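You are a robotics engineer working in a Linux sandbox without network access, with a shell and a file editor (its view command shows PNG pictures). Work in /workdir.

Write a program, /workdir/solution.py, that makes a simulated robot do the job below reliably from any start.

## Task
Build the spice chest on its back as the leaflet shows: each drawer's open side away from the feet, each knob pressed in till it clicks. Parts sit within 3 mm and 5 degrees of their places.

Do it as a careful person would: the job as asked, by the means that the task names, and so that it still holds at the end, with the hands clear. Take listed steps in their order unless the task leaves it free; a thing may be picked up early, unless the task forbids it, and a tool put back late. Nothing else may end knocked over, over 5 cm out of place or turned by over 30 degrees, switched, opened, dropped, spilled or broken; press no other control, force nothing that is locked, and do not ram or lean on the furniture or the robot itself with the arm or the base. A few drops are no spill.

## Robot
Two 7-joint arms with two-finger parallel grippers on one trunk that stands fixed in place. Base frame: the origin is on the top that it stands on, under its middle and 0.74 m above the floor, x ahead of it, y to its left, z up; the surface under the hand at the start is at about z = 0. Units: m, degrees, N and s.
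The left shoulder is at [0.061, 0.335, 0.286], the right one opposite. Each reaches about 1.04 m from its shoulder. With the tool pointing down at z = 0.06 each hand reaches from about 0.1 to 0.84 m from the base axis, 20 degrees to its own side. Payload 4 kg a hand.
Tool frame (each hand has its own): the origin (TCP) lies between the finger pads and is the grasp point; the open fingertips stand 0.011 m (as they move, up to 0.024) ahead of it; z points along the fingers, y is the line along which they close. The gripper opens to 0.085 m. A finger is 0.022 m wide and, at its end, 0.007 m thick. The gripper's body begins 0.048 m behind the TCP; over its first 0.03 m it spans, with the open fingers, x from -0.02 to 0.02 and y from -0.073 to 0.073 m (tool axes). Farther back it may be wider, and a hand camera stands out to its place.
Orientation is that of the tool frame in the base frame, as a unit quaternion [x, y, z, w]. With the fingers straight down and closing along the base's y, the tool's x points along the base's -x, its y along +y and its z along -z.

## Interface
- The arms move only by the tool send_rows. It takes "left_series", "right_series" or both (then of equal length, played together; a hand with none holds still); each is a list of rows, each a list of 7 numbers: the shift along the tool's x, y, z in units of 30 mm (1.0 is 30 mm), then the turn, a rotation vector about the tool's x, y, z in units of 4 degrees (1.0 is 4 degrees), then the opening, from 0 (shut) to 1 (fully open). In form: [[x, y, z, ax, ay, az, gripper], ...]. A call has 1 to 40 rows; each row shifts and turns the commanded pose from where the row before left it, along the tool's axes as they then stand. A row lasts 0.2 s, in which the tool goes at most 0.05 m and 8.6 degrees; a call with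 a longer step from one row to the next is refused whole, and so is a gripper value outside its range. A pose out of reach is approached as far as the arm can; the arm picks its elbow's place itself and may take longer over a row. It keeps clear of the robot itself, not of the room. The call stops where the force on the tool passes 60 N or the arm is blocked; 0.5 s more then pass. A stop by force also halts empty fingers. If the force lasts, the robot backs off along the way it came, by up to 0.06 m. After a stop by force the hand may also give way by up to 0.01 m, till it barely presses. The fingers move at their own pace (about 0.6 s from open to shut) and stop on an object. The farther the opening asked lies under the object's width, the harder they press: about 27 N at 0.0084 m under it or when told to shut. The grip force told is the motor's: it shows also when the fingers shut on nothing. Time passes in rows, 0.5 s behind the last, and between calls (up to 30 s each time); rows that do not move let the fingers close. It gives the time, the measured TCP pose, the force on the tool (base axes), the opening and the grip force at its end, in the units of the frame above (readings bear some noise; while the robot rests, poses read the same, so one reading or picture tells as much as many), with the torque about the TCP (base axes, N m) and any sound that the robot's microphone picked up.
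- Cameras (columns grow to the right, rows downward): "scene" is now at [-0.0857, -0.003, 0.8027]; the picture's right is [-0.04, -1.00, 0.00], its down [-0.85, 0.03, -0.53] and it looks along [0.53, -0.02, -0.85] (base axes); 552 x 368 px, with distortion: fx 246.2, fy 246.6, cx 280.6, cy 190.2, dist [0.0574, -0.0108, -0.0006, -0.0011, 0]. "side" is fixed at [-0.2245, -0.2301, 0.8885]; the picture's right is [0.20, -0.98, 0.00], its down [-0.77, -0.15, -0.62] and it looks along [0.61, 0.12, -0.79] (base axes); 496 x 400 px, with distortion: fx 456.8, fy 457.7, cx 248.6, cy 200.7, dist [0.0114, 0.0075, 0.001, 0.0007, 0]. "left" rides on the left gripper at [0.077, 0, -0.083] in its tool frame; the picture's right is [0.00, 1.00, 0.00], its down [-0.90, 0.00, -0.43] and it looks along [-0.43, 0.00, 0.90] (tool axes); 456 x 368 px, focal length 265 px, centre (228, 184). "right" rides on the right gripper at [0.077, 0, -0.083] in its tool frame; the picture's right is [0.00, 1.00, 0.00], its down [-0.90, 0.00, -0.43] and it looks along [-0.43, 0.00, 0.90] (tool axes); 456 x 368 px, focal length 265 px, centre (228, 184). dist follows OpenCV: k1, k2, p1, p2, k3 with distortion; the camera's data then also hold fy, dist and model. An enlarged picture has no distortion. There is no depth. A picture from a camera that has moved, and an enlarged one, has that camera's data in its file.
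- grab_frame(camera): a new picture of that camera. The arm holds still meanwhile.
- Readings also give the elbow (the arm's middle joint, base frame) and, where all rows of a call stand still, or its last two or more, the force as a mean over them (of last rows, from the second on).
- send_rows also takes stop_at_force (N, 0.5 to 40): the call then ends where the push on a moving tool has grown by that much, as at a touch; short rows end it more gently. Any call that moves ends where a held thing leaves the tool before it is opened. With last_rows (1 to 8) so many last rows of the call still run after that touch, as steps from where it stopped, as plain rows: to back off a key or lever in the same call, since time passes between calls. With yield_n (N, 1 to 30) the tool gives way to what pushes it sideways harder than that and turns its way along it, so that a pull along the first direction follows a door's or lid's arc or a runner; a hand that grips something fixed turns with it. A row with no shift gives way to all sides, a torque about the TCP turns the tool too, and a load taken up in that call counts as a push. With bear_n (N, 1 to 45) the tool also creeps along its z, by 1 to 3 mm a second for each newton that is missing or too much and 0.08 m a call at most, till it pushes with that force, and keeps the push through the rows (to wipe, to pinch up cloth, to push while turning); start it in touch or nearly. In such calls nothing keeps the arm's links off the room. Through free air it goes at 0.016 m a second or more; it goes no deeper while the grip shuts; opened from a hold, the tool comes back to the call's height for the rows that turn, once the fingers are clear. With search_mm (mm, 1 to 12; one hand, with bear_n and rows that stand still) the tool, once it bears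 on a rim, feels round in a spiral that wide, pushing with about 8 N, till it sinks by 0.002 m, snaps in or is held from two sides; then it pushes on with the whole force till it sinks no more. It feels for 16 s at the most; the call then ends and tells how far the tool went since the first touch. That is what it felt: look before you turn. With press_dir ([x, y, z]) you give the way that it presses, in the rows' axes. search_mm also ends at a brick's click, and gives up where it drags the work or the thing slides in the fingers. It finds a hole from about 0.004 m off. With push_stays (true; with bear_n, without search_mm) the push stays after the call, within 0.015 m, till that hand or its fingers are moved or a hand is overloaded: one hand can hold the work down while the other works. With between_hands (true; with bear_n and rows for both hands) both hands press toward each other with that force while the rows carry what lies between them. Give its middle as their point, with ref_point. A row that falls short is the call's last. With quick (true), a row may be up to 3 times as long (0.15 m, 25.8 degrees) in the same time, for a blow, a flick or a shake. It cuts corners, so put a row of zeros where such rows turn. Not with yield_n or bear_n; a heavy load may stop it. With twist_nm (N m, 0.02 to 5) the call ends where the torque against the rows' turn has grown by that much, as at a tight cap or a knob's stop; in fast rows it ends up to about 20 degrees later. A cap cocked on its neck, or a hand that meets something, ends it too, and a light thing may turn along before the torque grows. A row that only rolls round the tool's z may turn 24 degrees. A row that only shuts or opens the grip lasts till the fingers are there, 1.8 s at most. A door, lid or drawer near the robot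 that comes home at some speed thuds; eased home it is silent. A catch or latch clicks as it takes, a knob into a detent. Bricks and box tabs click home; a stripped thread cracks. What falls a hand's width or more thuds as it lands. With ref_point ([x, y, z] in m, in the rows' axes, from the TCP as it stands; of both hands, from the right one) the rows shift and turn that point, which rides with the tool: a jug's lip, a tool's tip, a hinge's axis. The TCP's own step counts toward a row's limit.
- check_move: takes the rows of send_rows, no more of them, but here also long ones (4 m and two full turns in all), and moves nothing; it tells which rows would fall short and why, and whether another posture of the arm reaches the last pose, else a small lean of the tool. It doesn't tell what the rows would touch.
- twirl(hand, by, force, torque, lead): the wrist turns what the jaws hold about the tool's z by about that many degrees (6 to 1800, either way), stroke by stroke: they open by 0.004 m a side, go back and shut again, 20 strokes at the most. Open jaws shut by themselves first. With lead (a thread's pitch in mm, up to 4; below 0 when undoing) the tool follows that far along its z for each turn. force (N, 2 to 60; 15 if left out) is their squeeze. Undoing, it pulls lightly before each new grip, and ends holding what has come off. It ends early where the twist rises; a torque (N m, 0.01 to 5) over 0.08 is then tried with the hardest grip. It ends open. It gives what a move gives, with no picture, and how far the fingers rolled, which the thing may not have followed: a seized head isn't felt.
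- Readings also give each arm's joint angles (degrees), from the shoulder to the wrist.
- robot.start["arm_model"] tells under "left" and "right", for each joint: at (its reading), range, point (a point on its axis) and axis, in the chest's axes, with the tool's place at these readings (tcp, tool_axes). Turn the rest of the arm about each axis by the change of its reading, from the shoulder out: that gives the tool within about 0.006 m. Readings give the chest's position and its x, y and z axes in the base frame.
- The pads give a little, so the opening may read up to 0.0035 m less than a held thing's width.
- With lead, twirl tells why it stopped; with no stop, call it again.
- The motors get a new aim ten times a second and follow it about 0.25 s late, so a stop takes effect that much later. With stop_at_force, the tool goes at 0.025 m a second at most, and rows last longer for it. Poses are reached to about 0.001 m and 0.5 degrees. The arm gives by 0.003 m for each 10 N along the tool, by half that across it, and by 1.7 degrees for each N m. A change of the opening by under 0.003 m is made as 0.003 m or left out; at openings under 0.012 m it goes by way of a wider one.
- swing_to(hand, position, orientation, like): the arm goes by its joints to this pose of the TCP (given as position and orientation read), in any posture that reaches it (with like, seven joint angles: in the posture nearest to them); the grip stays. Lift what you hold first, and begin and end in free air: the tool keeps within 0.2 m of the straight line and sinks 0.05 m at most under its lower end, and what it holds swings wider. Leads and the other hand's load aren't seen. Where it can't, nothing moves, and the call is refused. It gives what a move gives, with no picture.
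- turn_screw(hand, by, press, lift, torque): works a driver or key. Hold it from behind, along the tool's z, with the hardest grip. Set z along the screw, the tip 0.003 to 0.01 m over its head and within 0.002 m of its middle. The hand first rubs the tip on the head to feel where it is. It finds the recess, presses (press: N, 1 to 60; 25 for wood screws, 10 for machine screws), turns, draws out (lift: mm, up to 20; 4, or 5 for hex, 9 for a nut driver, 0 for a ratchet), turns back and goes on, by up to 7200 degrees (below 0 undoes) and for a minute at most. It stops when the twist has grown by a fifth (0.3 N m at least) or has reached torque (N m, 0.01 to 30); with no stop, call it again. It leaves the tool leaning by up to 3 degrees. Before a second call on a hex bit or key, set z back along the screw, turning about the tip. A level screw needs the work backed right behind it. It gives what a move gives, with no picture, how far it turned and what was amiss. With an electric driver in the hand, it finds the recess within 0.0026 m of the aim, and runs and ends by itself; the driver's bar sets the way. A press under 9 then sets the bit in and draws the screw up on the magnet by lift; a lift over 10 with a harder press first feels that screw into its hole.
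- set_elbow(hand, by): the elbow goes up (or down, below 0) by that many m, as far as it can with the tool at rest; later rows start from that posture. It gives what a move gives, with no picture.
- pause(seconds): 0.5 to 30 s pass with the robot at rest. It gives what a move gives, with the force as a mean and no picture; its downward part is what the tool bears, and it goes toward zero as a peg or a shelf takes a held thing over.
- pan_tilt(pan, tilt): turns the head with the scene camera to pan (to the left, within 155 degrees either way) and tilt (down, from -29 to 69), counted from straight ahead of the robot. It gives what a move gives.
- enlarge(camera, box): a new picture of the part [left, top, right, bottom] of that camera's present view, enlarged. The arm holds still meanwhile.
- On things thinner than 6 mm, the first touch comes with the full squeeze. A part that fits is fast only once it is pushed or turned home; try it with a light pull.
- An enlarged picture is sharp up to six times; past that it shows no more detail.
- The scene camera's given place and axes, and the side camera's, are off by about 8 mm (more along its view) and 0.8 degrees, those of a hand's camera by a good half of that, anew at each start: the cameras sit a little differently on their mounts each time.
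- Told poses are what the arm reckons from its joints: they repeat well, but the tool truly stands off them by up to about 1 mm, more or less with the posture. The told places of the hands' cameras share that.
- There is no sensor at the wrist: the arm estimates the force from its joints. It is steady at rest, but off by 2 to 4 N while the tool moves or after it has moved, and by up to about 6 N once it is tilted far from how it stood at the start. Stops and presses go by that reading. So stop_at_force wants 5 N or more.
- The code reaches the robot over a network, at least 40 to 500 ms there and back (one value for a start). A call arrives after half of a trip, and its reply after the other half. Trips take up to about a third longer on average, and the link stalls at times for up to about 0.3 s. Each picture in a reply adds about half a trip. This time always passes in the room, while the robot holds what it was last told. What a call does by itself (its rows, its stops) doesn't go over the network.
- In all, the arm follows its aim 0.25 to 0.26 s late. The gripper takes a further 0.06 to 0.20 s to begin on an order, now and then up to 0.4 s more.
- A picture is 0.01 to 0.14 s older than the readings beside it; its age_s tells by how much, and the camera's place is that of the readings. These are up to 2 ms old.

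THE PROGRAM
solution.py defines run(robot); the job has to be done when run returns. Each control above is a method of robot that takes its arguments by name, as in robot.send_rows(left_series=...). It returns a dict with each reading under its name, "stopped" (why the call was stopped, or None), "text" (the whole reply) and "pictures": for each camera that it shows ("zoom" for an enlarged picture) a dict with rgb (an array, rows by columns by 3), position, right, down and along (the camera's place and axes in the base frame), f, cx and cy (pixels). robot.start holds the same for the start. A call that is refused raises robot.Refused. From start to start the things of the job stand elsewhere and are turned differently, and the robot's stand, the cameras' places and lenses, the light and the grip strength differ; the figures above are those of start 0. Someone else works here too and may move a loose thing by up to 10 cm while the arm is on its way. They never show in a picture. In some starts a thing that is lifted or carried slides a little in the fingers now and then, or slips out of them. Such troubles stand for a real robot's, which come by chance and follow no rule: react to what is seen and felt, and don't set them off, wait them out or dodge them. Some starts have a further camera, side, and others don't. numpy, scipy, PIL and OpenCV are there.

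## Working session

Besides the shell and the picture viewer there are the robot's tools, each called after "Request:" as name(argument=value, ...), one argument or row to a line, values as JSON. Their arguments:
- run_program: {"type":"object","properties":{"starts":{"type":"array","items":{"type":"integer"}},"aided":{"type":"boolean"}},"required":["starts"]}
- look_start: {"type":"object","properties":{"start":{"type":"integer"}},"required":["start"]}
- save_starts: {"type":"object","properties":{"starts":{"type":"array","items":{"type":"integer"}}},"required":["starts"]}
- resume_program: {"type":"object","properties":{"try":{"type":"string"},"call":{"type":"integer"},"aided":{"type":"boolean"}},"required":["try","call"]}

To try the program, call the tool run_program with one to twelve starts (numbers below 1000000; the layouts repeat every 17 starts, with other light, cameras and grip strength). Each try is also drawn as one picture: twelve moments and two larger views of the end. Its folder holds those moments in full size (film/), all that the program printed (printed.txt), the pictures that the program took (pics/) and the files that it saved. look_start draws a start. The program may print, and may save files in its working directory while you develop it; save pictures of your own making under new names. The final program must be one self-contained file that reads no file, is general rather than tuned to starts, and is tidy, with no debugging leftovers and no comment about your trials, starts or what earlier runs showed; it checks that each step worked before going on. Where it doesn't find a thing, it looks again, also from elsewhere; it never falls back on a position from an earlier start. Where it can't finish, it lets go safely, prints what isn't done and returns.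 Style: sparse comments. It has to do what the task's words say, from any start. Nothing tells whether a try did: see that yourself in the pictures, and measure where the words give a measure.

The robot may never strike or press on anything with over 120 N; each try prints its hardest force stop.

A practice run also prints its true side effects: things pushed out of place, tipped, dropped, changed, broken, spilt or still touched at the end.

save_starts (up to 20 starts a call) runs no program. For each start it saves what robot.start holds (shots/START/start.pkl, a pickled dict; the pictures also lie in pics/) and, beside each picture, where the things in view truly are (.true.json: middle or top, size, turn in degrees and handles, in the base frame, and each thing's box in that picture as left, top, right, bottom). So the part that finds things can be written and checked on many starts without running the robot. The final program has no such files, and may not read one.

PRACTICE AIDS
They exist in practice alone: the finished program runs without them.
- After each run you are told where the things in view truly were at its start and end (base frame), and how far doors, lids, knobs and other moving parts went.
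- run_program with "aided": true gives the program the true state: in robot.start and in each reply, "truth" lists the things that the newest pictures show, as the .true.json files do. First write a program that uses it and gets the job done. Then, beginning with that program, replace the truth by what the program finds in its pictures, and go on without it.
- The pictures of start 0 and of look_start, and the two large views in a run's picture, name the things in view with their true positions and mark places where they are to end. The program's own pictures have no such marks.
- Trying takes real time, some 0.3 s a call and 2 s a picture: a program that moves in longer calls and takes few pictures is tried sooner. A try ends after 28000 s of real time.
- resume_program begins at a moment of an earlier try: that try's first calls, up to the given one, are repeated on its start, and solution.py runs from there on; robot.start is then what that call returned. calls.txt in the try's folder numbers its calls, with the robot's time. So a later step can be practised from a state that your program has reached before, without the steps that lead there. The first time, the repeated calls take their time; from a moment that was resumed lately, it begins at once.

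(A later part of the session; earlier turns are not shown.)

View /tmp/m.png

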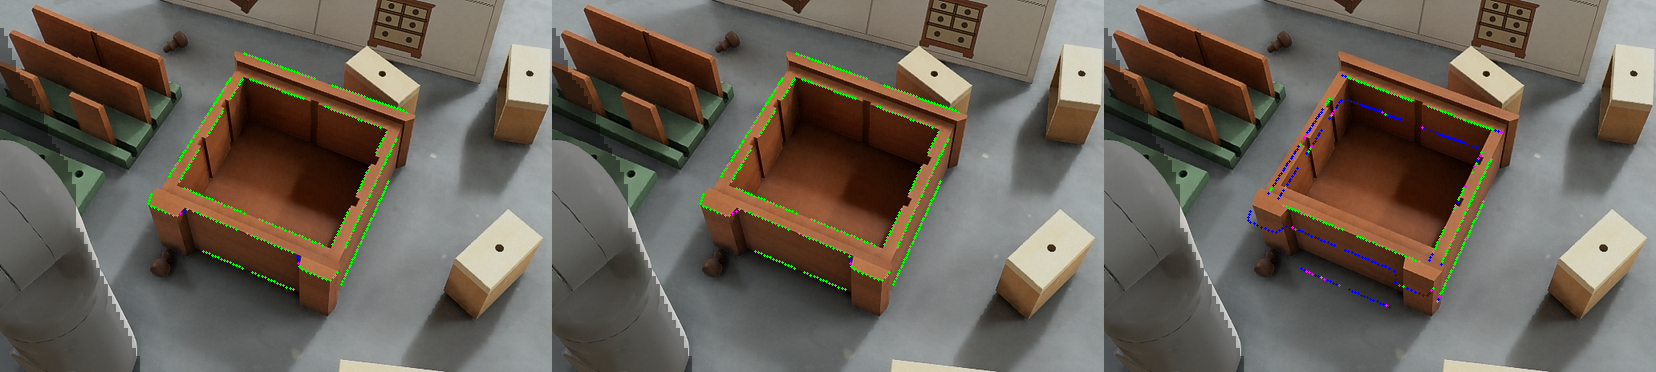

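```bash
cd /workdir && ls && wc -l src/*.py && cat src/f_find.py
```

```text
br.sh
build.sh
core.py
dev.py
dev_resume
dev_truth
ed.py
ef.py
final.py
hook_trials.py
kin.py
lg.sh
log.txt
m2.py
m3.py
m4.py
m5.py
m6.py
m_carc.py
mock.py
mont.py
pics
probe_lib.py
rec.py
runs
shots
solution.py
src
src_018
start0
summ.py
t_a.py
t_b.py
t_block.py
t_cal.py
t_carc.py
t_det.py
t_div.py
t_down.py
t_dr.py
t_dr2.py
t_escape.py
t_fall.py
t_feas.py
t_feas2.py
t_k.py
t_kg.py
t_kn.py
t_knobs.py
t_mock.py
t_plan.py
t_plan2.py
t_prep.py
t_route.py
t_scene.py
t_seek.py
t_sight.py
t_state.py
t_tmp.py
t_tmp2.py
tail_collect.py
tail_dev.py
tail_final.py
vv.py
   135 src/a_geom.py
   221 src/b_shapes.py
   158 src/c_arm.py
   269 src/d_vision.py
   295 src/e_rig.py
   187 src/f_find.py
   209 src/f_search.py
   311 src/g_survey.py
   253 src/h_grip.py
   422 src/i_build.py
  2460 total


# ---------------------------------------------------------------- telling the parts

def lock_on(T, view):
    """The carcass in one picture of a camera whose place is known only roughly."""
    best = (T, 0.0)
    for span, rise in itertools.product((0.024, 0.05), (0, 0.007, -0.007, 0.014, -0.014, 0.021, -0.021)):
        guess = slide(CARCASS, shift(*unit(view.T[:3, 3] - T[:3, 3]) * rise) @ T, [view], span=span)
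        guess = slide(CARCASS, guess, [view], span=0.006, turn=2)
        best = max(best, fit(CARCASS, guess, [view], reach=0.004, doubt=UNCALIBRATED), key=lambda found: found[1])
        if best[1] > 0.9:
            break
    return best


def orient_carcass(guesses, view):
    fits = [lock_on(levelled(T) @ spin('z', yaw), view) for T in guesses for yaw in (0, 90, 180, 270)]
    return max(fits, key=lambda found: found[1], default=(None, 0.0))


def find_carcass(view, plan):
    matches = plan.matches(plan.votes([view], 'red', (0.01, 0.08)), 0.095, 0.095, 0.5, ring=0.016)
    return orient_carcass([T for _, T in matches[:2]], view)


def calibrate(T, views, doubt=ON_TABLE):
    """Finds how a camera sits on its mount from its pictures of the carcass; returns the carcass's pose, or None."""
    locks = [(view, *lock_on(T, view)) for view in views]
    pairs = [(view, observe(CARCASS, own, view, (), 0.001)) for view, own, share in locks if share > 0.75]
    if len(pairs) >= min(3, len(views)):
        T, errors = adjust(T, T, pairs, doubt, [views[0].camera], rounds=15, noise=1.5)
        if all(np.median(abs(error)) < 0.012 * view.f for error, (view, _) in zip(errors, pairs)):
            return levelled(T)
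    views[0].camera.mount = np.eye(4)


def find_easel(view):
    """Searches for the pose at which the leaflet's ten drawings stand out from the paper beside them."""
    drawings = list(itertools.product((0.128, 0.218), (-0.15, -0.05, 0.05, 0.15))) + [(0.046, -0.1), (0.046, 0.1)]
    probes = apply(LEAN, [(x, y + aside, 0) for aside in (0, -0.05, 0.05) for x, y in drawings])
    red, yellow, _ = view.chroma()
    warmth = cv2.GaussianBlur(red + yellow, (0, 0), 0.008 * view.f)
    spots = np.stack(np.meshgrid(np.arange(0.1, 0.9, 0.012), np.arange(-0.6, 0.7, 0.012), 0), -1).reshape(-1, 3)
    best = (0.0, None)
    for yaw in range(-120, 121, 3):
        pixels = view.project(spots[:, None] + apply(spin('z', yaw), probes))
        on, left, right = view.sample(warmth, pixels).reshape(len(spots), 3, -1).swapaxes(0, 1)
        scores = np.clip((on - np.maximum(left, right)) / 0.2, -1, 1).mean(1)
        if scores.max() > best[0]:
            best = (scores.max(), flat(*spots[scores.argmax(), :2], yaw))
    if best[0] > 0.4:
        return fit(EASEL, best[1], [view], reach=0.008, doubt=(0.006, 0.006, 0.003, 0.005, 0.005, 0.02))[0]


def settle(shape, T, views, boxes, span=0.008):
    return fit(shape, slide(shape, T, views, boxes, span), views, boxes, reach=0.003, slack=0.0008)


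def apart(things, least):
    """The things, best first, without those that lie on a better one."""
    kept = []
    for thing in things:
        if all(other.shape.bounds.moved(other.T).distance(thing.middle) > least for other in kept):
            kept.append(thing)
    return kept


def find_holes(view, boxes, plan):
    """Dark spots in cream faces at the height of a standing drawer: rows of x, y and how dark."""
    pixels = view.project(np.dstack([plan.xy, np.full(plan.xy.shape[:2], DEPTH)]))
    light = cv2.GaussianBlur(view.sample(view.chroma()[2], pixels), (0, 0), 0.0015 / plan.cell)
    cream = view.sample((view.colour('cream') * view.mask(boxes)).astype(np.float32), pixels)
    n = round(0.011 / plan.cell)
    ring = cv2.circle(np.zeros((2 * n + 1, 2 * n + 1), np.uint8), (n, n), n, 1)
    dark = (cv2.erode(light, ring) - light) * (cv2.erode(cream, ring) > 0.5)
    spots = (dark > 0.2) & (dark == cv2.dilate(dark, np.ones_like(ring)))
    return np.c_[plan.xy[spots], dark[spots]]


def shows_top(shape, T, views, boxes):
    """Whether the views show a drawer's light, cream front at this pose, or a board's lit rim between darker sides."""
    line = np.linspace(-1, 1, 12)[:, None] * (shape.half[0] - 0.005, 0, 0) + (0, 0, DEPTH)
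    X, signs = line if shape in BOARDS else shape.front, []
    for view in views:
        seen, light = view.sees(apply(T, X), boxes), view.chroma()[2]
        probe = lambda image, y=0.0: view.sample(image, view.project(apply(T, X + (0, y, 0)))[None])[0][seen]
        if shape in BOARDS:
            signs += list(probe(light) - np.minimum(probe(light, -0.0065), probe(light, 0.0065)) > 0.35)
        else:
            signs += list(probe((view.colour('cream') & (light > np.percentile(light, 90) - 0.55)).astype(np.float32)))
    return sum(signs) > (0.4 if shape in BOARDS else 0.75) * max(len(signs), 10)


def find_seated(shape, T, views, boxes):
    """Whether the views show the board or drawer down in this place."""
    found, share = fit(shape, T, views, boxes, 0.002, (0.001, 0.001, 0.002, 0.003, 0.02, 0.01), slack=0.0007)
    LOG('home', share, untwist(inv(T) @ found) * (1000, 1000, 1000, 57, 57, 57))  #dev
    x, y, z = apply(inv(T), found[:3, 3])
    in_place = share > 0.55 and np.hypot(x, y) < 0.0025 and -0.005 < z < 0.0025 and gap(T, found)[1] < 2
    return in_place and shows_top(shape, T, views, boxes)


def find_drawers(views, boxes, plan):
    """Tries each kind of drawer round each hole, the plainest views first."""
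    holes = [(view, x, y) for view in views for x, y, _ in find_holes(view, boxes, plan)]
    holes.sort(key=lambda hole: -hole[0].f * hole[0].T[2, 3] / norm(hole[0].T[:3, 3] - (*hole[1:], DEPTH)) ** 2)
    found = []
    for view, x, y in holes[:60]:
        if all(share < 0.85 or shape.bounds.moved(T).distance((x, y, 0.04)) > 0 for shape, T, share in found):
            for shape in DRAWERS:
                poses = np.array([flat(x, y, yaw) @ shift(-shape.holes[0]) for yaw in range(0, 360, 3)])
                T = sharpest(shape, poses, [view], boxes, 0.003, above=DEPTH - 0.002)
                T, share = settle(shape, T, [view], boxes, 0.005)
                if share > 0.7 and view.sees(apply(T, shape.points), boxes).mean() > 0.6:
                    found += [(shape, T, share)] * bool(shows_top(shape, T, [view], boxes))
    found.sort(key=lambda each: -each[2] - 0.1 * (each[0] is LONG_DRAWER))
    return apart([Thing(shape, T) for shape, T, _ in found], 0.01)


def find_green(shape, views, boxes, plan):
    votes = plan.votes(views, 'green or red' if shape is RACK else 'green', (2 * shape.half[2] - 0.001,), boxes)
    votes = cv2.morphologyEx(votes, cv2.MORPH_CLOSE, np.ones((4, 4)))
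    for _, T in plan.matches(votes, *shape.half[:2], 0.3)[:1]:
        T, share = settle(shape, T, views, boxes, 0.012)
        return Thing(shape, T), share
    return None, 0.0


def find_boards(rack, views, boxes):
    """Two of the rack's three slots hold a shelf, and the other one holds the dividers."""
    slots = [rack @ shift(0, y, FLOOR) for y in (-0.042, 0, 0.042)]
    shelves = [settle(DOUBLE_SHELF, T, views, boxes) for T in slots]
    order = np.argsort([share for _, share in shelves])
    found = [(DOUBLE_SHELF, *shelves[i]) for i in order[1:]]
    boxes = boxes + [DOUBLE_SHELF.bounds.moved(T) for _, T, _ in found]
    pairs = [[(shape, *settle(shape, slots[order[0]] @ shift(x), views, boxes))
              for shape, x in ((WIDE_DIVIDER, -aside), (NARROW_DIVIDER, aside))] for aside in (-0.045, 0.045)]
    found += max(pairs, key=lambda pair: pair[0][2] + pair[1][2])
    return [Thing(shape, T) for shape, T, _ in found], min(share for _, _, share in found)


def face_steps(thing, side, view, boxes, places, heights):
    """The steps in brightness at upright lines on one long face, or None if the view does not show it."""
    eye = apply(inv(thing.T), view.T[:3, 3]) - (0, side * thing.shape.half[1], np.mean(heights))
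    if side * unit(eye)[1] < 0.15 or abs(eye[0]) > 1.2 * abs(eye[1]) + 0.02:
        return None
    light, steps = view.chroma()[2], []
    for place in places:
        x, z = np.meshgrid(place + np.linspace(-0.003, 0.003, 13), np.linspace(*heights, 12))
        X = apply(thing.T, np.dstack([x, np.full(x.shape, side * thing.shape.half[1]), z]))
        rows = view.sees(X.reshape(-1, 3), boxes).reshape(x.shape).all(1)
        if rows.sum() < 5:
            return None
        profile = view.sample(light, view.project(X[rows]))
        steps.append(abs(np.median(profile[:, 5:] - profile[:, :-5], axis=0)).max())
    return steps


def grooved(shelf, side, view, boxes, heights=(0.05, 0.075)):
    steps = face_steps(shelf, side, view, boxes, (-0.0045, 0.0045), heights)
    return steps and sum(steps) / 2


def hollow(drawer, side, view, boxes):
    a = drawer.shape.half[0] - 0.0065
    steps = face_steps(drawer, side, view, boxes, (-a, a), (0.025, 0.062))
    return steps and sum(steps) / 2


def find_knobs(views, boxes):
    found = []
    for view in views:
        count, labels, stats, centres = cv2.connectedComponentsWithStats(view.colour('brown') * view.mask(boxes))
        for label, spot in zip(range(1, count), view.onto(centres[1:], 0.01)):
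            scale = view.f / apply(inv(view.T), spot)[2]
            if 2.2e-4 < stats[label, 4] / scale ** 2 < 7.5e-4 and (AREA[:2] < spot[:2]).all() and (spot[:2] < AREA[2:]).all():
                blob = (labels == label).astype(np.uint8)
                depth = cv2.distanceTransform(blob, cv2.DIST_L2, 5)
                head = np.argwhere(depth > 0.85 * depth.max()).mean(0)[::-1]
                pixels = np.argwhere(blob)[:, ::-1]
                far = norm(pixels - head, axis=1)
                head, tip = view.onto([head], 0.0104)[0], view.onto([pixels[far > 0.85 * far.max()].mean(0)], 0.005)[0]
                T, share = fit(KNOB, lying(*head[:2], heading(tip - head)), [view], boxes, 0.003, LYING)
                if share > 0.66:
                    found.append((share + min(scale, 3000) / 1e4, Thing(KNOB, T)))
    return apart([knob for _, knob in sorted(found, key=lambda each: -each[0])], 0.003)
```

```bash
cd /workdir && cat src/g_survey.py && cat t_tmp.py && cat t_carc.py
```

```text
# ---------------------------------------------------------------- finding the kit

QUARTERS = [Box.between((x0, y0, 0), (x1, y1, 0.09)).corners()
            for x0, x1 in ((-0.1, 0.42), (0.36, 0.95)) for y0, y1 in ((-0.45, 0.12), (0.06, 0.66))]
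LOOKOUTS = [(0, -0.12), (0, 0.12), (0.2, 0.25), (0.2, -0.22), (0.15, 0.55), (0.45, 0.45), (0.45, 0.15), (0.45, -0.12),
            (0.4, -0.42), (0.75, -0.25), (0.8, 0.05), (0.72, 0.35), (0.22, 0), (0.1, -0.52), (-0.08, 0.5)]


class Surveyor(Rig):
    def begin(self):
        """Finds the carcass and the leaflet, and learns how the cameras sit on their mounts."""
        for arm in self.arms:
            self.park(arm)
        pan = self.robot.start['head pan, tilt'][0]
        for aside, tilt in ((0, 56), (-15, 52), (15, 60)):
            self.call('pan_tilt', pan=pan + aside, tilt=tilt)
            self.call('pause', seconds=0.5)
            whole = self.look('scene')
            whole.camera.learn_tint([whole])
            easel = find_easel(whole)
            chest, share = find_carcass(whole, Plan(cell=0.004))
            if easel is not None and share > 0.6:
                break
        else:
            raise Trouble('the carcass or the leaflet is not to be seen')
        close = self.look('scene', CARCASS.bounds.moved(chest).corners(0.02))
        self.easel, self.chest = Thing(EASEL, easel), Thing(CARCASS, levelled(orient_carcass([chest], close)[0]))
        self.things, self.lost, self.unknown = [self.easel, self.chest], [], [ANYTHING]
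        views = [self.look('scene', corners) for corners in QUARTERS]
        for arm in self.arms[::-1]:
            views += self.circle(arm)
            for x, y in ((0.65, 0.13), (0.25, 0.15), (0.25, 0.45)) if arm.side > 0 else ((0.65, -0.12), (0.25, -0.2)):
                views += self.overlook((x, y, 0), 0.45, [arm])
        calibrate(self.chest.T, [close], FIXED)
        self.easel.T = fit(EASEL, levelled(easel), views, reach=0.012, doubt=(0.01, 0.01, 0.001, 0.005, 0.005, 0.03))[0]
        return views

    def circle(self, arm):
        """Calibrates the hand's camera on the carcass, with the hand turned, leant and set off in several ways."""
        target = apply(self.chest.T, (0, 0, RIM))
        ways = [(-10, 0), (20, 0.08), (-10, 0), (20, -0.08)]
        options = []
        for lean, aside in ways:
            poses = [[T @ shift(y=aside)] for T in viewpoints(target, [0.25], [lean], range(0, 360, 15))]
            options.append([Q[0] for Q in self.postures(arm, poses, FULL_OPENING) if Q is not None])
        views = []
        for spread in (2.4, 1.6):
            for own, roll in zip(options, np.linspace(-spread, spread, 4) * (1 if arm.q[6] < 0 else -1)):
                misfit = lambda q: abs(q[6] - roll) + abs(q[2]) + 0.7 * all(q is not other for other in own)
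                self.travel(arm, min(sum(options, []), key=misfit))
                views.append(self.look(arm.name, CARCASS.bounds.moved(self.chest.T).corners(0.025)))
            T = calibrate(self.chest.T, views)
            if T is not None:
                self.chest.T = T
                views[0].camera.learn_tint(views, self.boxes())
                return views
        raise Trouble(f'the {arm.name} camera does not make out the carcass')

    def overlook(self, target, distance, arms=None):
        poses = viewpoints(target, [distance], [0, 15, 30, 45])
        arm = self.visit(poses, arms, penalties=np.repeat([0, 1, 2, 4], len(poses) // 4))
        return [self.look(arm.name)] if arm else []

    def face(self, thing, sides, height, steep, distance=0.23, arms=None, axis=1):
        """Brings a hand's camera before a long face of an upright thing, or an end; returns its arm, or None."""
        T, (a, b) = thing.T @ spin('z', 90 * axis - 90), thing.shape.half[[1 - axis, axis]]
        boxes, poses, penalties = self.boxes(thing), [], []
        for holder in self.arms:
            if holder.held:
                boxes += [Box(shift(*sphere[:3]), [0.75 * sphere[3]] * 3) for sphere in holder.spheres(holder.q, False)]
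        for side, lean, turn in itertools.product(sides, (steep, steep - 10, steep + 15, 8 - steep), range(-45, 46, 15)):
            probes = apply(T, [(x * min(a, 0.03), side * b, height) for x in (-1, 1)])
            pose, = viewpoints(probes.mean(0), [distance], [lean], [heading(T[:3, 0]) - 90 * side * np.sign(lean) + turn])
            if not any(box.hides(apply(pose, CAMERA[:3, 3]), probes).any() for box in boxes):
                poses.append(pose)
                penalties.append(abs(turn) / 20 + (lean != steep))
        return self.visit(poses, arms, penalties=penalties)

    def close_up(self, arm, thing):
        return self.look(arm.name, thing.shape.bounds.moved(thing.T).corners(0.012))

    def loose(self, *shapes):
        return [thing for thing in self.things if thing.shape in shapes and thing.seat is None]

    def fitted(self, *shapes):
        return [thing for thing in self.things if thing.shape in shapes and thing.seat is not None]

    def filled(self, shape, seat):
        return any(norm((thing.seat - seat)[:3, 3]) < 0.01 for thing in self.fitted(shape))

    def notice(self, views):
        """Takes note of the drawers and knobs in the views that are not yet known."""
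        if sum(thing.shape in DRAWERS for thing in self.things) < 5:
            self.things += find_drawers(views, self.boxes(), Plan(cell=0.002))
        self.notice_knobs(views)

    def notice_block(self, views, centre, radius=0.25):
        old = self.loose(BLOCK)
        plan = Plan(np.r_[centre[:2] - radius, centre[:2] + radius])
        block, share = find_green(BLOCK, views, self.boxes(*old), plan)
        self.log('block', share, block and block.middle * 1000)
        if share > (0.6 if old else 0):
            self.things = [thing for thing in self.things if thing not in old] + [block]

    def notice_knobs(self, views):
        self.things += find_knobs(views, self.boxes())[:self.missing(KNOB)]

    def missing(self, shape):
        return max(KIT[shape] - sum(thing.shape is shape for thing in self.things), 0)

    def surround(self, centre, count=5):
        """Pictures of a place from sides that lie far apart."""
        target = np.r_[centre[:2], 0.05]
        poses = viewpoints(target, [0.31], (0, 22, -22, 40, -35))
        poses = [T for T in poses if not any(box.hides(apply(T, CAMERA[:3, 3]), target) for box in self.easel.boxes())]
        ways, sights = self.vantages(poses, None, FULL_OPENING), np.array([T[:3, :3] @ SIGHT for T in poses])
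        novelty, views = 1 + 3 * (-sights[:, 2] - 1), []
        for n in range(count * bool(ways)):
            i, arm, q = max(ways, key=lambda way: 9 * novelty[way[0]] - self.toil(*way[1:]))
            novelty = np.minimum(novelty if n else 0.8, norm(sights - sights[i], axis=1))
            with contextlib.suppress(NoWay):
                self.travel(arm, q, FULL_OPENING)
                views.append(self.look(arm.name))
        return views

    def place_chest(self, T):
        self.chest.T = T
        for thing in self.things:
            if thing.seat is not None:
                thing.T = T @ thing.seat

    def retrace(self, thing, views):
        """Measures a known thing anew, and forgets a part that is gone."""
        shape, boxes = thing.shape, self.boxes(thing)
        if shape is CARCASS:
            boxes = self.boxes(thing, *[part for part in self.things if part.seat is not None])
        if emptiness(shape, thing.T, views, boxes)[1] < 0.6:
            return
        if shape is RACK:
            boards = [board for board in self.loose(*BOARDS) if not board.fallen
                      and RACK.bounds.moved(thing.T).distance(board.T[:3, 3]) < 0]
            T, share = roam(shape, thing.T, views, self.boxes(thing, *boards))
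            for each in boards + [thing] if share > 0.5 else ():
                each.T = T @ inv(thing.T) @ each.T
        elif shape is CARCASS:
            T, share = roam(shape, levelled(thing.T), views, boxes)
            self.place_chest(T if share > 0.5 else thing.T)
        else:
            T, share = (fit(shape, thing.T, views, boxes, 0.004, FREE, slack=0.001) if thing.fallen
                        else settle(shape, thing.T, views, boxes, 0.012))
            thing.T = T if share > 0.5 else thing.T
            if emptiness(shape, thing.T, views, boxes)[0] > 0.12 or share < 0.25:
                self.forget(thing)
        self.log('retrace', shape.name, share, thing in self.things)

    def seek(self, shape, views, centre):
        """Searches the views for a board or drawer that may have fallen in any way."""
        boxes = self.boxes()
        seats = [self.chest.T @ seat for each, seat in STEPS if each is shape and not self.filled(shape, seat)]
        seats = [T for T in seats if norm(T[:2, 3] - centre[:2]) < 0.1]
        for T in seats:
            if find_seated(shape, T, views, boxes):
                return self.things.append(Thing(shape, T))
        poses = search(shape, views, self.things, centre, [raised(T, z) for T in seats for z in (0, 0.03, 0.06)])
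        T, _ = polish(shape, [upward(shape, T, views, boxes) for T in poses[:3]], views, boxes)
        steps = [shift(*axis * step) for axis in np.eye(3)[::2] for step in (-0.014, -0.007, 0.007, 0.014)]
        T, share = polish(shape, [T] + [T @ step for step in steps], views, boxes)
        empty, seen = emptiness(shape, T, views, boxes)
        self.log('seek', shape, T, share, empty, seen)
        if share > 0.55 and empty < 0.12 and seen > 0.3 and overlap(shape, T[None], boxes)[0] > -0.015:
            self.things.append(Thing(shape, T if Thing(shape, T).fallen else levelled(T, FLOOR * (T[2, 3] > FLOOR / 2))))

    def seek_knobs(self, views, centre):
        for poses in search_knobs(views, self.boxes(), centre):
            if self.missing(KNOB):
                T, share = polish(KNOB, poses, views, self.boxes())
                self.log('seek', KNOB, T, share)
                if share > 0.72 and emptiness(KNOB, T, views, self.boxes())[1] > 1.5:
                    self.things.append(Thing(KNOB, T @ spin('z', heading(T[2, :2]))))
        self.notice_knobs(views)

    def review(self, centre, shape):
        """Looks at a place from all round for a part, and brings what is known of the things there up to date."""
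        self.unknown.append(Box(flat(*centre[:2]), (0.17, 0.17, 0.19)))
        try:
            views = self.surround(centre)
        finally:
            self.unknown.pop()
        if not views:
            return
        near = [thing for thing in self.things if thing.seat is None and thing is not self.easel
                and thing.shape.bounds.moved(thing.T).distance(np.r_[centre[:2], 0.01]) < 0.15]
        self.log('review', centre, shape.name)
        for thing in sorted(near, key=lambda each: -each.shape.half.prod() - (each.shape is RACK)):
            if thing.shape is KNOB:
                self.forget(thing)
            elif thing.shape is not BLOCK:
                self.retrace(thing, views)
        self.notice_block(views, centre)
        self.things += find_drawers(views, self.boxes(), Plan(cell=0.002)) if any(map(self.missing, DRAWERS)) else []
        for each in sorted({shape} | {thing.shape for thing in near}, key=lambda each: -norm(each.half)):
            if each is not KNOB and self.missing(each):
                self.seek(each, views, centre)
        self.seek_knobs(views, centre)
        self.recognise()

    def recognise(self):
        """A part that stands just under where a lost one was last is that one, and faces the same way."""
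        for old, thing, turn in itertools.product(list(self.lost), self.things, (0, 180)):
            T = thing.T @ spin('z', turn)
            if old in self.lost and old.shape is thing.shape and norm((old.middle - thing.middle)[:2]) < 0.015:
                if thing.shape is KNOB or gap(old.T, T)[1] < 20:
                    self.lost.remove(old)
                    thing.failures = old.failures
                    if old.known and not thing.known:
                        thing.T, thing.known = T, True
        self.lost = [thing for thing in self.lost if self.missing(thing.shape)]

    def strays(self, view, shape):
        """The places of patches in the part's colour that nothing known accounts for."""
        _, _, stats, centres = cv2.connectedComponentsWithStats(Clues(view, shape.colour, self.things).stray.astype(np.uint8))
        spots = view.onto(centres, 0.02)
        areas = stats[:, 4] * (norm(spots - view.T[:3, 3], axis=1) / view.f) ** 2 / (4 * shape.half[0] * shape.half[2])
        plausible = (areas > 0.15) & (areas < 3) & (spots[:, :2] > AREA[:2]).all(1) & (spots[:, :2] < AREA[2:]).all(1)
        return list(spots[plausible])

    def hunt(self, shape, found):
        """Looks from one place after another till the test is met, first where such a part was last seen."""
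        trail = [thing.middle for thing in self.lost[::-1] if thing.shape is shape]
        spots = sorted(LOOKOUTS, key=lambda spot: norm(spot - trail[0][:2])) if trail else LOOKOUTS
        leads, searched = trail[:2], []
        for spot in spots + [None]:
            for lead in leads:
                if not found() and all(norm((lead - other)[:2]) > 0.06 for other in searched):
                    self.review(lead, shape)
                    searched.append(lead)
            if found():
                return
            views = self.overlook((*spot, 0), 0.36) if spot else []
            self.notice(views)
            leads = [lead for view in views if (trail or shape is KNOB) and not found() for lead in self.strays(view, shape)]
        raise NotFound(f'a {shape.name} is not to be found')

    def find_rack(self, views):
        """Finds the rack and tells the boards in it."""
        rack, _ = find_green(RACK, views, self.boxes(), Plan())
        for spot in [None] * 3 + LOOKOUTS:
            views = self.overlook(rack.middle if rack else (*(spot or LOOKOUTS[-3]), 0), 0.33)
            rack = find_green(RACK, views, self.boxes(), Plan())[0] if views else None
            if rack:
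                boards, share = find_boards(rack.T, views, self.boxes() + rack.boxes())
                if share > 0.5:
                    self.things += [rack] + boards
                    return self.tell_shelves(rack.middle)
        raise Trouble('the rack with its boards is not to be found')

    def tell_shelves(self, first):
        """The shelf with a plain face has a single groove; its frame is turned to face the groove."""
        shelves = sorted(self.loose(SINGLE_SHELF, DOUBLE_SHELF), key=lambda each: norm(each.middle - first))
        for steep, shelf, side in itertools.product((24, 14), [each for each in shelves if not each.fallen], (1, -1)):
            arm = self.face(shelf, [side], 0.06, steep)
            if arm:
                view, boxes = self.close_up(arm, shelf), self.boxes(shelf)
                T, share = settle(shelf.shape, levelled(shelf.T, shelf.T[2, 3]), [view], boxes, 0.006)
                depth = grooved(Thing(shelf.shape, T), side, view, boxes)
                self.log('groove', side, share, depth)
                if share > 0.6 and depth is not None and depth < 0.08:
                    for each in shelves:
                        each.shape, each.known = SINGLE_SHELF if each is shelf else DOUBLE_SHELF, True
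                    shelf.T = T @ spin('z', 180 * (side > 0))
                    return
        raise Trouble('the shelves cannot be told apart')

    def tell_drawer(self, drawer):
        """Checks the drawer's kind and turns its frame to face the open side."""
        base = self.busy.base - drawer.middle
        first = 1 if drawer.T[:3, 1] @ base > 0 else -1
        for steep, side in itertools.product((32, 50), (first, -first)):
            arm = self.face(drawer, [side], 0.04, steep)
            if arm:
                view, boxes = self.close_up(arm, drawer), self.boxes(drawer)
                kinds = [LONG_DRAWER] if drawer.shape is LONG_DRAWER else [DEEP_DRAWER, SHALLOW_DRAWER]
                fits = [(*settle(shape, levelled(drawer.T), [view], boxes), shape) for shape in kinds]
                T, share, shape = max(fits, key=lambda each: each[1])
                if share < 0.7:
                    self.forget(drawer)
                    raise Trouble(f'a {shape.name} is not where it was')
                drawer.shape, drawer.T = shape, T
                depth = hollow(drawer, side, view, boxes)
                self.log('hollow', shape.name, side, share, depth)
                if depth is not None and not 0.06 < depth < 0.15:
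                    drawer.T, drawer.known = T @ spin('z', 180 * ((side > 0) != (depth > 0.1))), True
                    return
        raise Trouble(f'the open side of a {drawer.shape.name} is not to be seen')

    def take_stock(self):
        views = self.begin()
        self.things += find_drawers(views, self.boxes(), Plan(cell=0.002))
        self.notice_block(views, np.array([0.4, 0.1]), 0.7)
        self.find_rack(views)
        spot = (self.loose(BLOCK) or self.loose(RACK))[0].middle
        close = self.surround(spot, 2)
        self.notice_block(close, spot)
        views += close
        self.notice_knobs(views)
        self.hunt(DEEP_DRAWER, lambda: len(self.loose(*DRAWERS)) >= 5)
        self.unknown = []
        corners = np.vstack([box.corners() for box in self.boxes()] + [arm.base for arm in self.arms])
        self.ground = cv2.convexHull(corners[corners[:, 2] < 0.01, :2].astype(np.float32))
from t_dr import *
np.set_printoptions(suppress=True,precision=2,linewidth=200)
rng=np.random.default_rng(0)
for f in sys.argv[1:]:
    d,cams,V=loadsome(f,lambda n:n<36)
    S=[v for v in V if v.camera.name=='scene']; H=[v for v in V if v.camera.name=='right'][:4]
    for c in cams.values(): c.mount=np.eye(4)
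    C=pickle.loads(pickle.load(open(f+'/states.pkl','rb'))[0])['things'][1][1]['T']
    t0=time.time(); T,sh=find_carcass(S[0],Plan(cell=0.004)); T,sh=orient_carcass([T],S[1]); t1=time.time()
    ok=calibrate(C,[S[1]],FIXED) is not None; out=[]
    for k in range(3):
        a=rng.uniform(0,6.28); G=C@flat(0.042*np.cos(a),0.042*np.sin(a),rng.uniform(-3,3)); cams['right'].mount=np.eye(4)
        R=calibrate(G,H); out.append(None if R is None else round(float(gap(R,C)[0]*1000),1))
    print(f[5:],round(sh,2),round(gap(C,T)[1]),ok,out,round(t1-t0),flush=True)
from t_dr import *
np.set_printoptions(suppress=True,precision=2,linewidth=200)
for f in sys.argv[1:]:
    if not os.path.exists(f+'/views.pkl'): continue
    d,cams,V=loadsome(f,lambda n:n<25)
    S=[v for v in V if v.camera.name=='scene']
    if len(S)<2: continue
    for c in cams.values(): c.mount=np.eye(4)
    C=pickle.loads(pickle.load(open(f+'/states.pkl','rb'))[0])['things'][1][1]['T']
    whole,close=S[:2]; whole.camera.learn_tint([whole]); T,sh=find_carcass(whole,Plan(cell=0.004))
    R=[lock_on(levelled(T)@spin('z',y),close) for y in (0,90,180,270)]; T2=max(R,key=lambda r:r[1])[0]
    ok=calibrate(C,[close],FIXED) is not None
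    print(f[5:],round(sh,2),round(gap(C,T)[1]),np.array([r[1] for r in R]),round(gap(C,levelled(T2))[0]*1000),round(gap(C,T2)[1]),ok,flush=True)
```

```bash
cd /workdir && cat src/d_vision.py && cat t_dr.py | head -40
```

```text
# ---------------------------------------------------------------- pictures

ON_TABLE = (0.01, 0.01, 0.0002, 0.001, 0.001, 0.2)
UNCALIBRATED = (0.01, 0.01, 0.008, 0.015, 0.015, 0.1)
LYING = (0.0003, 0.01, 0.01, 0.3, 0.06, 0.001)
FIXED = (1e-6,) * 6
AREA = (-0.2, -0.62, 1.02, 0.78)


class Camera:
    def __init__(self, name, picture):
        self.name, self.f = name, picture['f']
        self.centre, self.size = np.array([picture['cx'], picture['cy']]), np.array(picture['rgb'].shape[1::-1])
        self.told, self.mount = None, np.eye(4)
        self.doubt = np.repeat((0.008, 0.014) if name == 'scene' else (0.005, 0.008), 3)
        self.tint = np.zeros(2)

    def learn_tint(self, views, boxes=()):
        """The bare top's colour, as the commonest pale tint in front of the robot."""
        grid = np.stack(np.meshgrid(np.arange(0.05, 0.48, 0.006), np.arange(-0.3, 0.4, 0.006), 0), -1).reshape(-1, 3)
        tints = np.vstack([view.sample(np.dstack(view.chroma()[:2]), view.project(grid)[None])[0][view.sees(grid, boxes)]
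                           for view in views])
        self.tint = np.zeros(2)
        for radius in (0.3, 0.1, 0.06, 0.04, 0.04):
            self.tint = np.median(tints[norm(tints - self.tint, axis=1) < radius], axis=0)

    def frame(self, points, zoom):
        """The part of the picture to enlarge so as to show the points."""
        if points is None:
            return [0, 0, *self.size.tolist()]
        X = apply(inv(self.told @ self.mount), points)
        pixels = np.clip(X[:, :2] / np.maximum(X[:, 2:], 0.01) * self.f + self.centre, 0, self.size)
        size = self.size * np.clip(((np.ptp(pixels, axis=0) + 12) / self.size).max(), 1 / zoom, 1)
        corner = np.clip((pixels.min(0) + pixels.max(0) - size) / 2, 0, self.size - size)
        return np.r_[corner, corner + size].round().astype(int).tolist()


class View:
    """A picture with its camera's pose, and for each pixel the depth at which the robot stands in the way."""

    def __init__(self, picture, camera, spheres, opening=None):
        self.camera, self.rgb = camera, picture['rgb']
        axes = np.array([picture['right'], picture['down'], picture['along']], float).T
        self.told = rigid(Rotation.from_matrix(axes).as_matrix(), picture['position'])
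        camera.told = self.told
        self.f, self.centre = picture['f'], np.array([picture['cx'], picture['cy']]) - 0.5
        self.size = np.array(self.rgb.shape[1::-1])
        self.image = cv2.GaussianBlur(self.rgb.astype(np.float32), (0, 0), 0.7)
        self.tool = self.told @ inv(CAMERA)
        self.fingers = [] if opening is None else [box.moved(self.tool) for box in finger_boxes(opening)]
        rays, centres = unit(self.rays(4)), apply(inv(self.T), spheres[:, :3])
        along = rays @ centres.T
        met = (along > 0) & ((centres ** 2).sum(1) - along ** 2 < (1.1 * spheres[:, 3]) ** 2)
        self.clear = self.spread(np.where(met, along * rays[..., 2:], 9).min(2, initial=9))

    @property
    def T(self):
        return self.told @ self.camera.mount

    def rays(self, step):
        """The rays through a coarse grid of pixels, in the camera's frame."""
        grid = np.dstack(np.meshgrid(*[np.arange((step - 1) / 2, n, step) for n in self.size]))
        return np.dstack([(grid - self.centre) / self.f, np.ones(grid.shape[:2])])

    def spread(self, coarse):
        return cv2.resize(coarse.astype(np.float32), self.size.tolist(), interpolation=cv2.INTER_NEAREST)

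    def project(self, X):
        X = apply(inv(self.T), X)
        return X[..., :2] / np.maximum(X[..., 2:], 0.005) * self.f + self.centre

    def onto(self, pixels, z):
        """Where the pixels' rays meet the level z."""
        rays = np.c_[(np.array(pixels, float) - self.centre) / self.f, np.ones(len(pixels))] @ self.T[:3, :3].T
        return self.T[:3, 3] + rays * ((z - self.T[2, 3]) / np.minimum(rays[:, 2:], -0.02))

    def sample(self, image, pixels, outside=0.0):
        pixels = np.clip(pixels, -9, 9999).astype(np.float32)
        return cv2.remap(image, pixels[..., 0], pixels[..., 1], cv2.INTER_LINEAR, borderValue=outside)

    def sees(self, X, boxes=()):
        pixels = self.project(X)
        seen = ((pixels > 3) & (pixels < self.size - 4)).all(1)
        seen &= self.sample(self.clear, pixels[None])[0] > apply(inv(self.T), X)[:, 2]
        for box in list(boxes) + self.fingers:
            seen &= ~box.hides(self.T[:3, 3], X)
        return seen

    def mask(self, boxes=(), grow=0.003):
        mask = (self.clear > 8).astype(np.uint8)
        for box in list(boxes) + self.fingers:
            corners = box.corners(grow)
            if apply(inv(self.T), corners)[:, 2].min() > 0.01:
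                cv2.fillConvexPoly(mask, cv2.convexHull(self.project(corners).round().astype(np.int32)), 0)
        return mask

    def chroma(self):
        light = np.log(self.image + 4)
        return light[..., 0] - light[..., 1], light[..., 1] - light[..., 2], light[..., 1]

    def colour(self, name):
        red, yellow, _ = self.chroma()
        red, yellow = red - self.camera.tint[0], yellow - self.camera.tint[1]
        grey = (abs(red) < 0.09) & (abs(yellow) < 0.08)
        if name == 'bare':
            return grey
        if name == 'brown':
            return (red > 0.17) & (red + yellow > 0.3) & (red > 0.75 * yellow)
        if name == 'cream':
            return ((red + yellow > 0.08) & (red > -0.04) & (red < 0.26) & (yellow < 0.36)) | (self.image[..., 1] > 235)
        return ((red < -0.12) & ('green' in name)) | ((red > 0.38) & (red > 0.8 * yellow) & ('red' in name))

    def empty(self):
        """Where the picture shows no wood."""
        return (self.colour('bare') | self.colour('green')) & (self.image[..., 1] < 235)

    def find_edges(self, pixels, normals, reach):
        """Offsets along the normals to the best edge within reach, and that edge's contrast."""
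        steps = np.arange(-reach - 1, reach + 1.01, 0.5)
        along = normals[:, ::-1] * (-1, 1)
        probes = pixels[:, None] + steps[:, None] * normals[:, None]
        profile = sum(self.sample(self.image, np.clip(probes + side * along[:, None], 0, self.size - 1))
                      for side in (-1.5, 0, 1.5)) / 3
        slope = norm(profile[:, 2:] - profile[:, :-2], axis=2)
        peak = (slope[:, 1:-1] >= slope[:, 2:]) & (slope[:, 1:-1] >= slope[:, :-2])
        merit = peak * np.sqrt(slope[:, 1:-1]) * np.exp(-0.8 * (steps[2:-2] / reach) ** 2)
        best, rows = merit.argmax(1), np.arange(len(slope))
        a, b, c = (slope[rows, best + k] for k in range(3))
        return steps[best + 2] + 0.25 * (a - c) / np.minimum(a - 2 * b + c, -1e-6), b * (merit.max(1) > 0)


def outline(shape, T, view, boxes):
    """The shape's visible edge points, their pixels, the edges' normals there, and pixels per metre."""
    points, tangents = shape.edges(apply(inv(T), view.T[:3, 3]))
    pixels = view.project(apply(T, points))
    along = view.project(apply(T, points + 1e-4 * tangents)) - pixels
    scale = view.f / norm(view.T[:3, 3] - apply(T, shape.bounds.T[:3, 3]))
    if len(points):
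        usable = view.sees(apply(T, points), boxes) & (norm(along, axis=1) > 0.25e-4 * scale)
        if usable.sum() > 4:
            return points[usable], pixels[usable], unit(along[usable])[:, ::-1] * (-1, 1), scale


def observe(shape, T, view, boxes, reach):
    """Pairs the shape's visible edge points with edges in the picture."""
    seen = outline(shape, T, view, boxes)
    if seen:
        points, pixels, normals, scale = seen
        offset, contrast = view.find_edges(pixels, normals, np.clip(np.ceil(reach * scale), 2, 40))
        return points, pixels + offset[:, None] * normals, normals, contrast > 3.5


def sharpest(shape, poses, views, boxes, blur, above=-1.0):
    """The pose with most contrast across the shape's edges; the middle one of the poses tells which edges show."""
    T = poses[len(poses) // 2]
    score = -1e-4 * norm(poses[:, :3, 3] - T[:3, 3], axis=1)
    for view in views:
        points, tangents = shape.edges(apply(inv(T), view.T[:3, 3]))
        usable = view.sees(apply(T, points), boxes) & (points[:, 2] > above)
        if usable.sum() > 4:
            X, reach = points[usable], max(1.2, blur * view.f / norm(view.T[:3, 3] - T[:3, 3]))
            for some in np.array_split(np.arange(len(poses)), len(poses) // 500 + 1):
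                pixels, ahead = (view.project(apply_each(poses[some], Y)) for Y in (X, X + 1e-4 * tangents[usable]))
                across = unit(ahead - pixels)[..., ::-1] * (-reach, reach)
                left, right = (view.sample(view.image, np.clip(pixels + side, 0, view.size - 1)) for side in (across, -across))
                score[some] += np.sqrt(np.minimum(norm(left - right, axis=2), 50)).sum(1)
    return poses[score.argmax()]


def slide(shape, T, views, boxes=(), span=0.012, turn=4.0):
    """The best of the poses that are shifted over the top by up to span, and turned by up to so many degrees."""
    steps, base = np.linspace(-span, span, 2 * int(np.clip(span / 0.0015, 4, 8)) + 1), levelled(T, T[2, 3])
    shifts = np.array([shift(x, y) for x in steps for y in steps])
    turns = np.array([spin('z', yaw) for yaw in np.linspace(-turn, turn, 5)])
    poses = base @ (shifts[:, None] @ turns).reshape(-1, 4, 4) @ inv(base) @ T
    return sharpest(shape, poses, views, boxes, 0.8 * (steps[1] - steps[0]))


def adjust(T, prior, pairs, doubt, cameras=(), rounds=3, noise=0.4):
    """Robust least squares on paired edges, for the pose and for the mounts of the given cameras."""
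    weights = 1 / np.concatenate([doubt] + [camera.doubt for camera in cameras]) ** 2
    for _ in range(rounds):
        errors, rows = [], []
        for view, (points, targets, normals, found) in pairs:
            points, targets, normals = points[found], targets[found], normals[found]
            relative = inv(view.T) @ T
            X = apply(relative, points)
            errors.append(((X[:, :2] / X[:, 2:] * view.f + view.centre - targets) * normals).sum(1))
            g = view.f / X[:, 2:] * np.c_[normals, -(normals * X[:, :2]).sum(1) / X[:, 2]]
            local = g @ relative[:3, :3]
            rows.append(np.hstack([local, np.cross(points, local)] + [
                np.c_[g, np.cross(X, g)] * -float(camera is view.camera) for camera in cameras]))
        spread = np.concatenate([np.full(len(e), max(noise, 2 * np.median(abs(e)))) for e in errors])
        error, J = np.concatenate(errors), np.vstack(rows)
        weight = 1 / (1 + (error / spread) ** 2) ** 2 / (2 * spread) ** 2
        offset = np.concatenate([untwist(inv(prior) @ T)] + [untwist(camera.mount) for camera in cameras])
        step = -np.linalg.solve(J.T @ (J * weight[:, None]) + np.diag(weights),
                                J.T @ (weight * error) + weights * offset).reshape(-1, 6)
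        T = T @ twist(step[0])
        for camera, change in zip(cameras, step[1:]):
            camera.mount = camera.mount @ twist(change)
    return T, errors


def fit(shape, T, views, boxes=(), reach=0.004, doubt=ON_TABLE, slack=0.0005):
    """Moves the shape till its edges lie on the pictures'; returns the pose and the share of edge that does."""
    prior = T
    for factor in (1, 1, 0.7, 0.45, 0.3, 0.2, 0.1):
        seen = [(view, observe(shape, T, view, boxes, max(reach * factor, 1.5 * slack))) for view in views]
        seen = [(view, found) for view, found in seen if found]
        pairs = [(view, found) for view, found in seen if found[3].sum() > 3]
        if not pairs:
            return T, 0.0
        T, errors = adjust(T, prior, pairs, doubt)
    near = [abs(e) < max(0.8, slack * view.f / norm(view.T[:3, 3] - T[:3, 3])) for e, (view, _) in zip(errors, pairs)]
    return T, np.concatenate(near).sum() / max(sum(len(found[0]) for _, found in seen), 25)


def levelled(T, z=0.0):
    return flat(*T[:2, 3], heading(T[:3, 0]), z)


class Plan:
    """A grid over the top on which the views vote for what stands where."""

    def __init__(self, area=AREA, cell=0.003):
        self.cell, self.corner = cell, np.array(area[:2])
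        self.xy = np.stack(np.meshgrid(np.arange(area[0], area[2], cell), np.arange(area[1], area[3], cell)), -1)

    def votes(self, views, colour, heights, boxes=(), grow=0.003):
        """1 where all views show the colour at all the heights, down to -1; 0 where nothing is seen."""
        yes, seen = 0, 0
        for view in views:
            mask = view.mask(boxes, grow)
            signs = (np.where(view.colour(colour), 1, -1) * mask.astype(int)).astype(np.float32)
            layers = np.array([view.sample(signs, view.project(np.dstack([self.xy, np.full(self.xy.shape[:2], z)])))
                               for z in heights])
            against, weight = (layers < -0.5).any(0), (abs(layers) > 0.5).mean(0)
            seen = seen + np.where(against, 1, weight)
            yes = yes + weight * ~against
        agreed = np.clip((yes / np.maximum(seen, 1e-6) - 0.6) / 0.3, -1, 1)
        return (agreed * np.minimum(seen, 1)).astype(np.float32)

    def matches(self, votes, a, b, least, ring=0.009, turn=3.0):
        """Rectangles of half sizes a and b that are filled and stand free: (score, pose), best first."""
        n = int(np.hypot(a + ring, b + ring) / self.cell) + 1
        rows, columns = np.nonzero(votes > 0.3)
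        if not len(rows):
            return []
        window = np.s_[max(rows.min() - n, 0):rows.max() + n, max(columns.min() - n, 0):columns.max() + n]
        votes, xy = votes[window], self.xy[window]
        u, v = np.meshgrid(*[np.arange(-n, n + 1) * self.cell] * 2)
        best, yaws = np.full(votes.shape, -9.0), np.zeros(votes.shape)
        for yaw in np.arange(0, 180, turn):
            c, s = np.cos(np.radians(yaw)), np.sin(np.radians(yaw))
            out = np.maximum(abs(c * u + s * v) - a, abs(c * v - s * u) - b)
            inner = np.clip(0.5 - out / self.cell, 0, 1)
            outer = np.clip(0.5 - (out - ring) / self.cell, 0, 1) - inner
            kernel = (inner / inner.sum() - outer / outer.sum()) / 2
            score = cv2.filter2D(votes, -1, kernel.astype(np.float32), borderType=cv2.BORDER_CONSTANT)
            yaws[score > best] = yaw
            best = np.maximum(best, score)
        found = []
        while best.max() > least and len(found) < 12:
            peak = np.unravel_index(best.argmax(), best.shape)
            found.append((float(best[peak]), flat(*xy[peak], yaws[peak])))
            best[Box(found[-1][1], (a, b, 1)).distance(np.dstack([xy, 0 * best])) < 0.01] = -9
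        return found
from vv import *
import re,core
def loadsome(path,keep):
    d=pickle.load(open(path+'/views.pkl','rb')); d['views']=[v for v in d['views'] if keep(v[0])]
    pickle.dump(d,open(f'/tmp/views{os.getpid()}.pkl','wb')); os.makedirs(f'/tmp/v{os.getpid()}',exist_ok=True); os.replace(f'/tmp/views{os.getpid()}.pkl',f'/tmp/v{os.getpid()}/views.pkl')
    return loadv(f'/tmp/v{os.getpid()}')
if __name__=='__main__':
  for f in sys.argv[1:]:
    if not os.path.exists(f+'/states.pkl') or not os.path.exists(f+'/views.pkl'): continue
    S={k:pickle.loads(v) for k,v in pickle.load(open(f+'/states.pkl','rb')).items()}
    if 0 not in S: continue
    L=open(f+'/log.txt').read()
    homes=[int(m) for m in re.findall(r'\[(\d+) \d+s\] home',L)]
    d,cams,V=loadsome(f,lambda n:n<80 or n in homes)
    truth=[t for t in truth_of(int(f.split('start')[1])) if 'drawer' in t['name']]
    things=[Thing(SH[n],t['T']) for n,t in S[0]['things'][:2]]; B=[b for t in things for b in t.boxes()]
    D=find_drawers(V[2:19],B,Plan(cell=.002)); out=[]
    for th in D:
        t=min(truth,key=lambda t:norm(th.middle[:2]-t['centre'][:2])); e=norm(th.middle[:2]-t['centre'][:2])*1000
        out.append(f"{e:.0f}"+('' if t['name'][:4]==th.shape.name[:4] else 'KIND'))
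    res=[]; fp=[]
    core.LOG=lambda w,sh,*a: res.append(round(float(sh),2))
    for k in range(9):
        if k+1 not in S: continue
        tags=[n for n in homes if S[k]['n']<n<=S[k+1]['n']]
        if not tags: continue
        v=[v for v in V if v.tag==tags[-1]][-1]
        things=[Thing(SH[n],t['T']) for n,t in S[k]['things'] if t['seat'] is not None or n=='carcass']; B=[b for t in things for b in t.boxes()]
        chest,sh=fit(CARCASS,slide(CARCASS,things[0].T,[v],(),0.006,2),[v],(),0.002,ON_CARCASS)
        B=[b.moved(chest@inv(things[0].T)) for b in B]
        if not find_seated(STEPS[k][0],chest@STEPS[k][1],[v],B): res[-1]=('NO',res[-1])
        for j in range(k+1,9):
            if find_seated(STEPS[j][0],chest@STEPS[j][1],[v],B+[STEPS[k][0].bounds.moved(chest@STEPS[k][1])]): fp.append((k,j,res[-1]))
            res.pop()
    print(f[5:],len(D),*out,'|',*res,'| FP',fp,flush=True)
```

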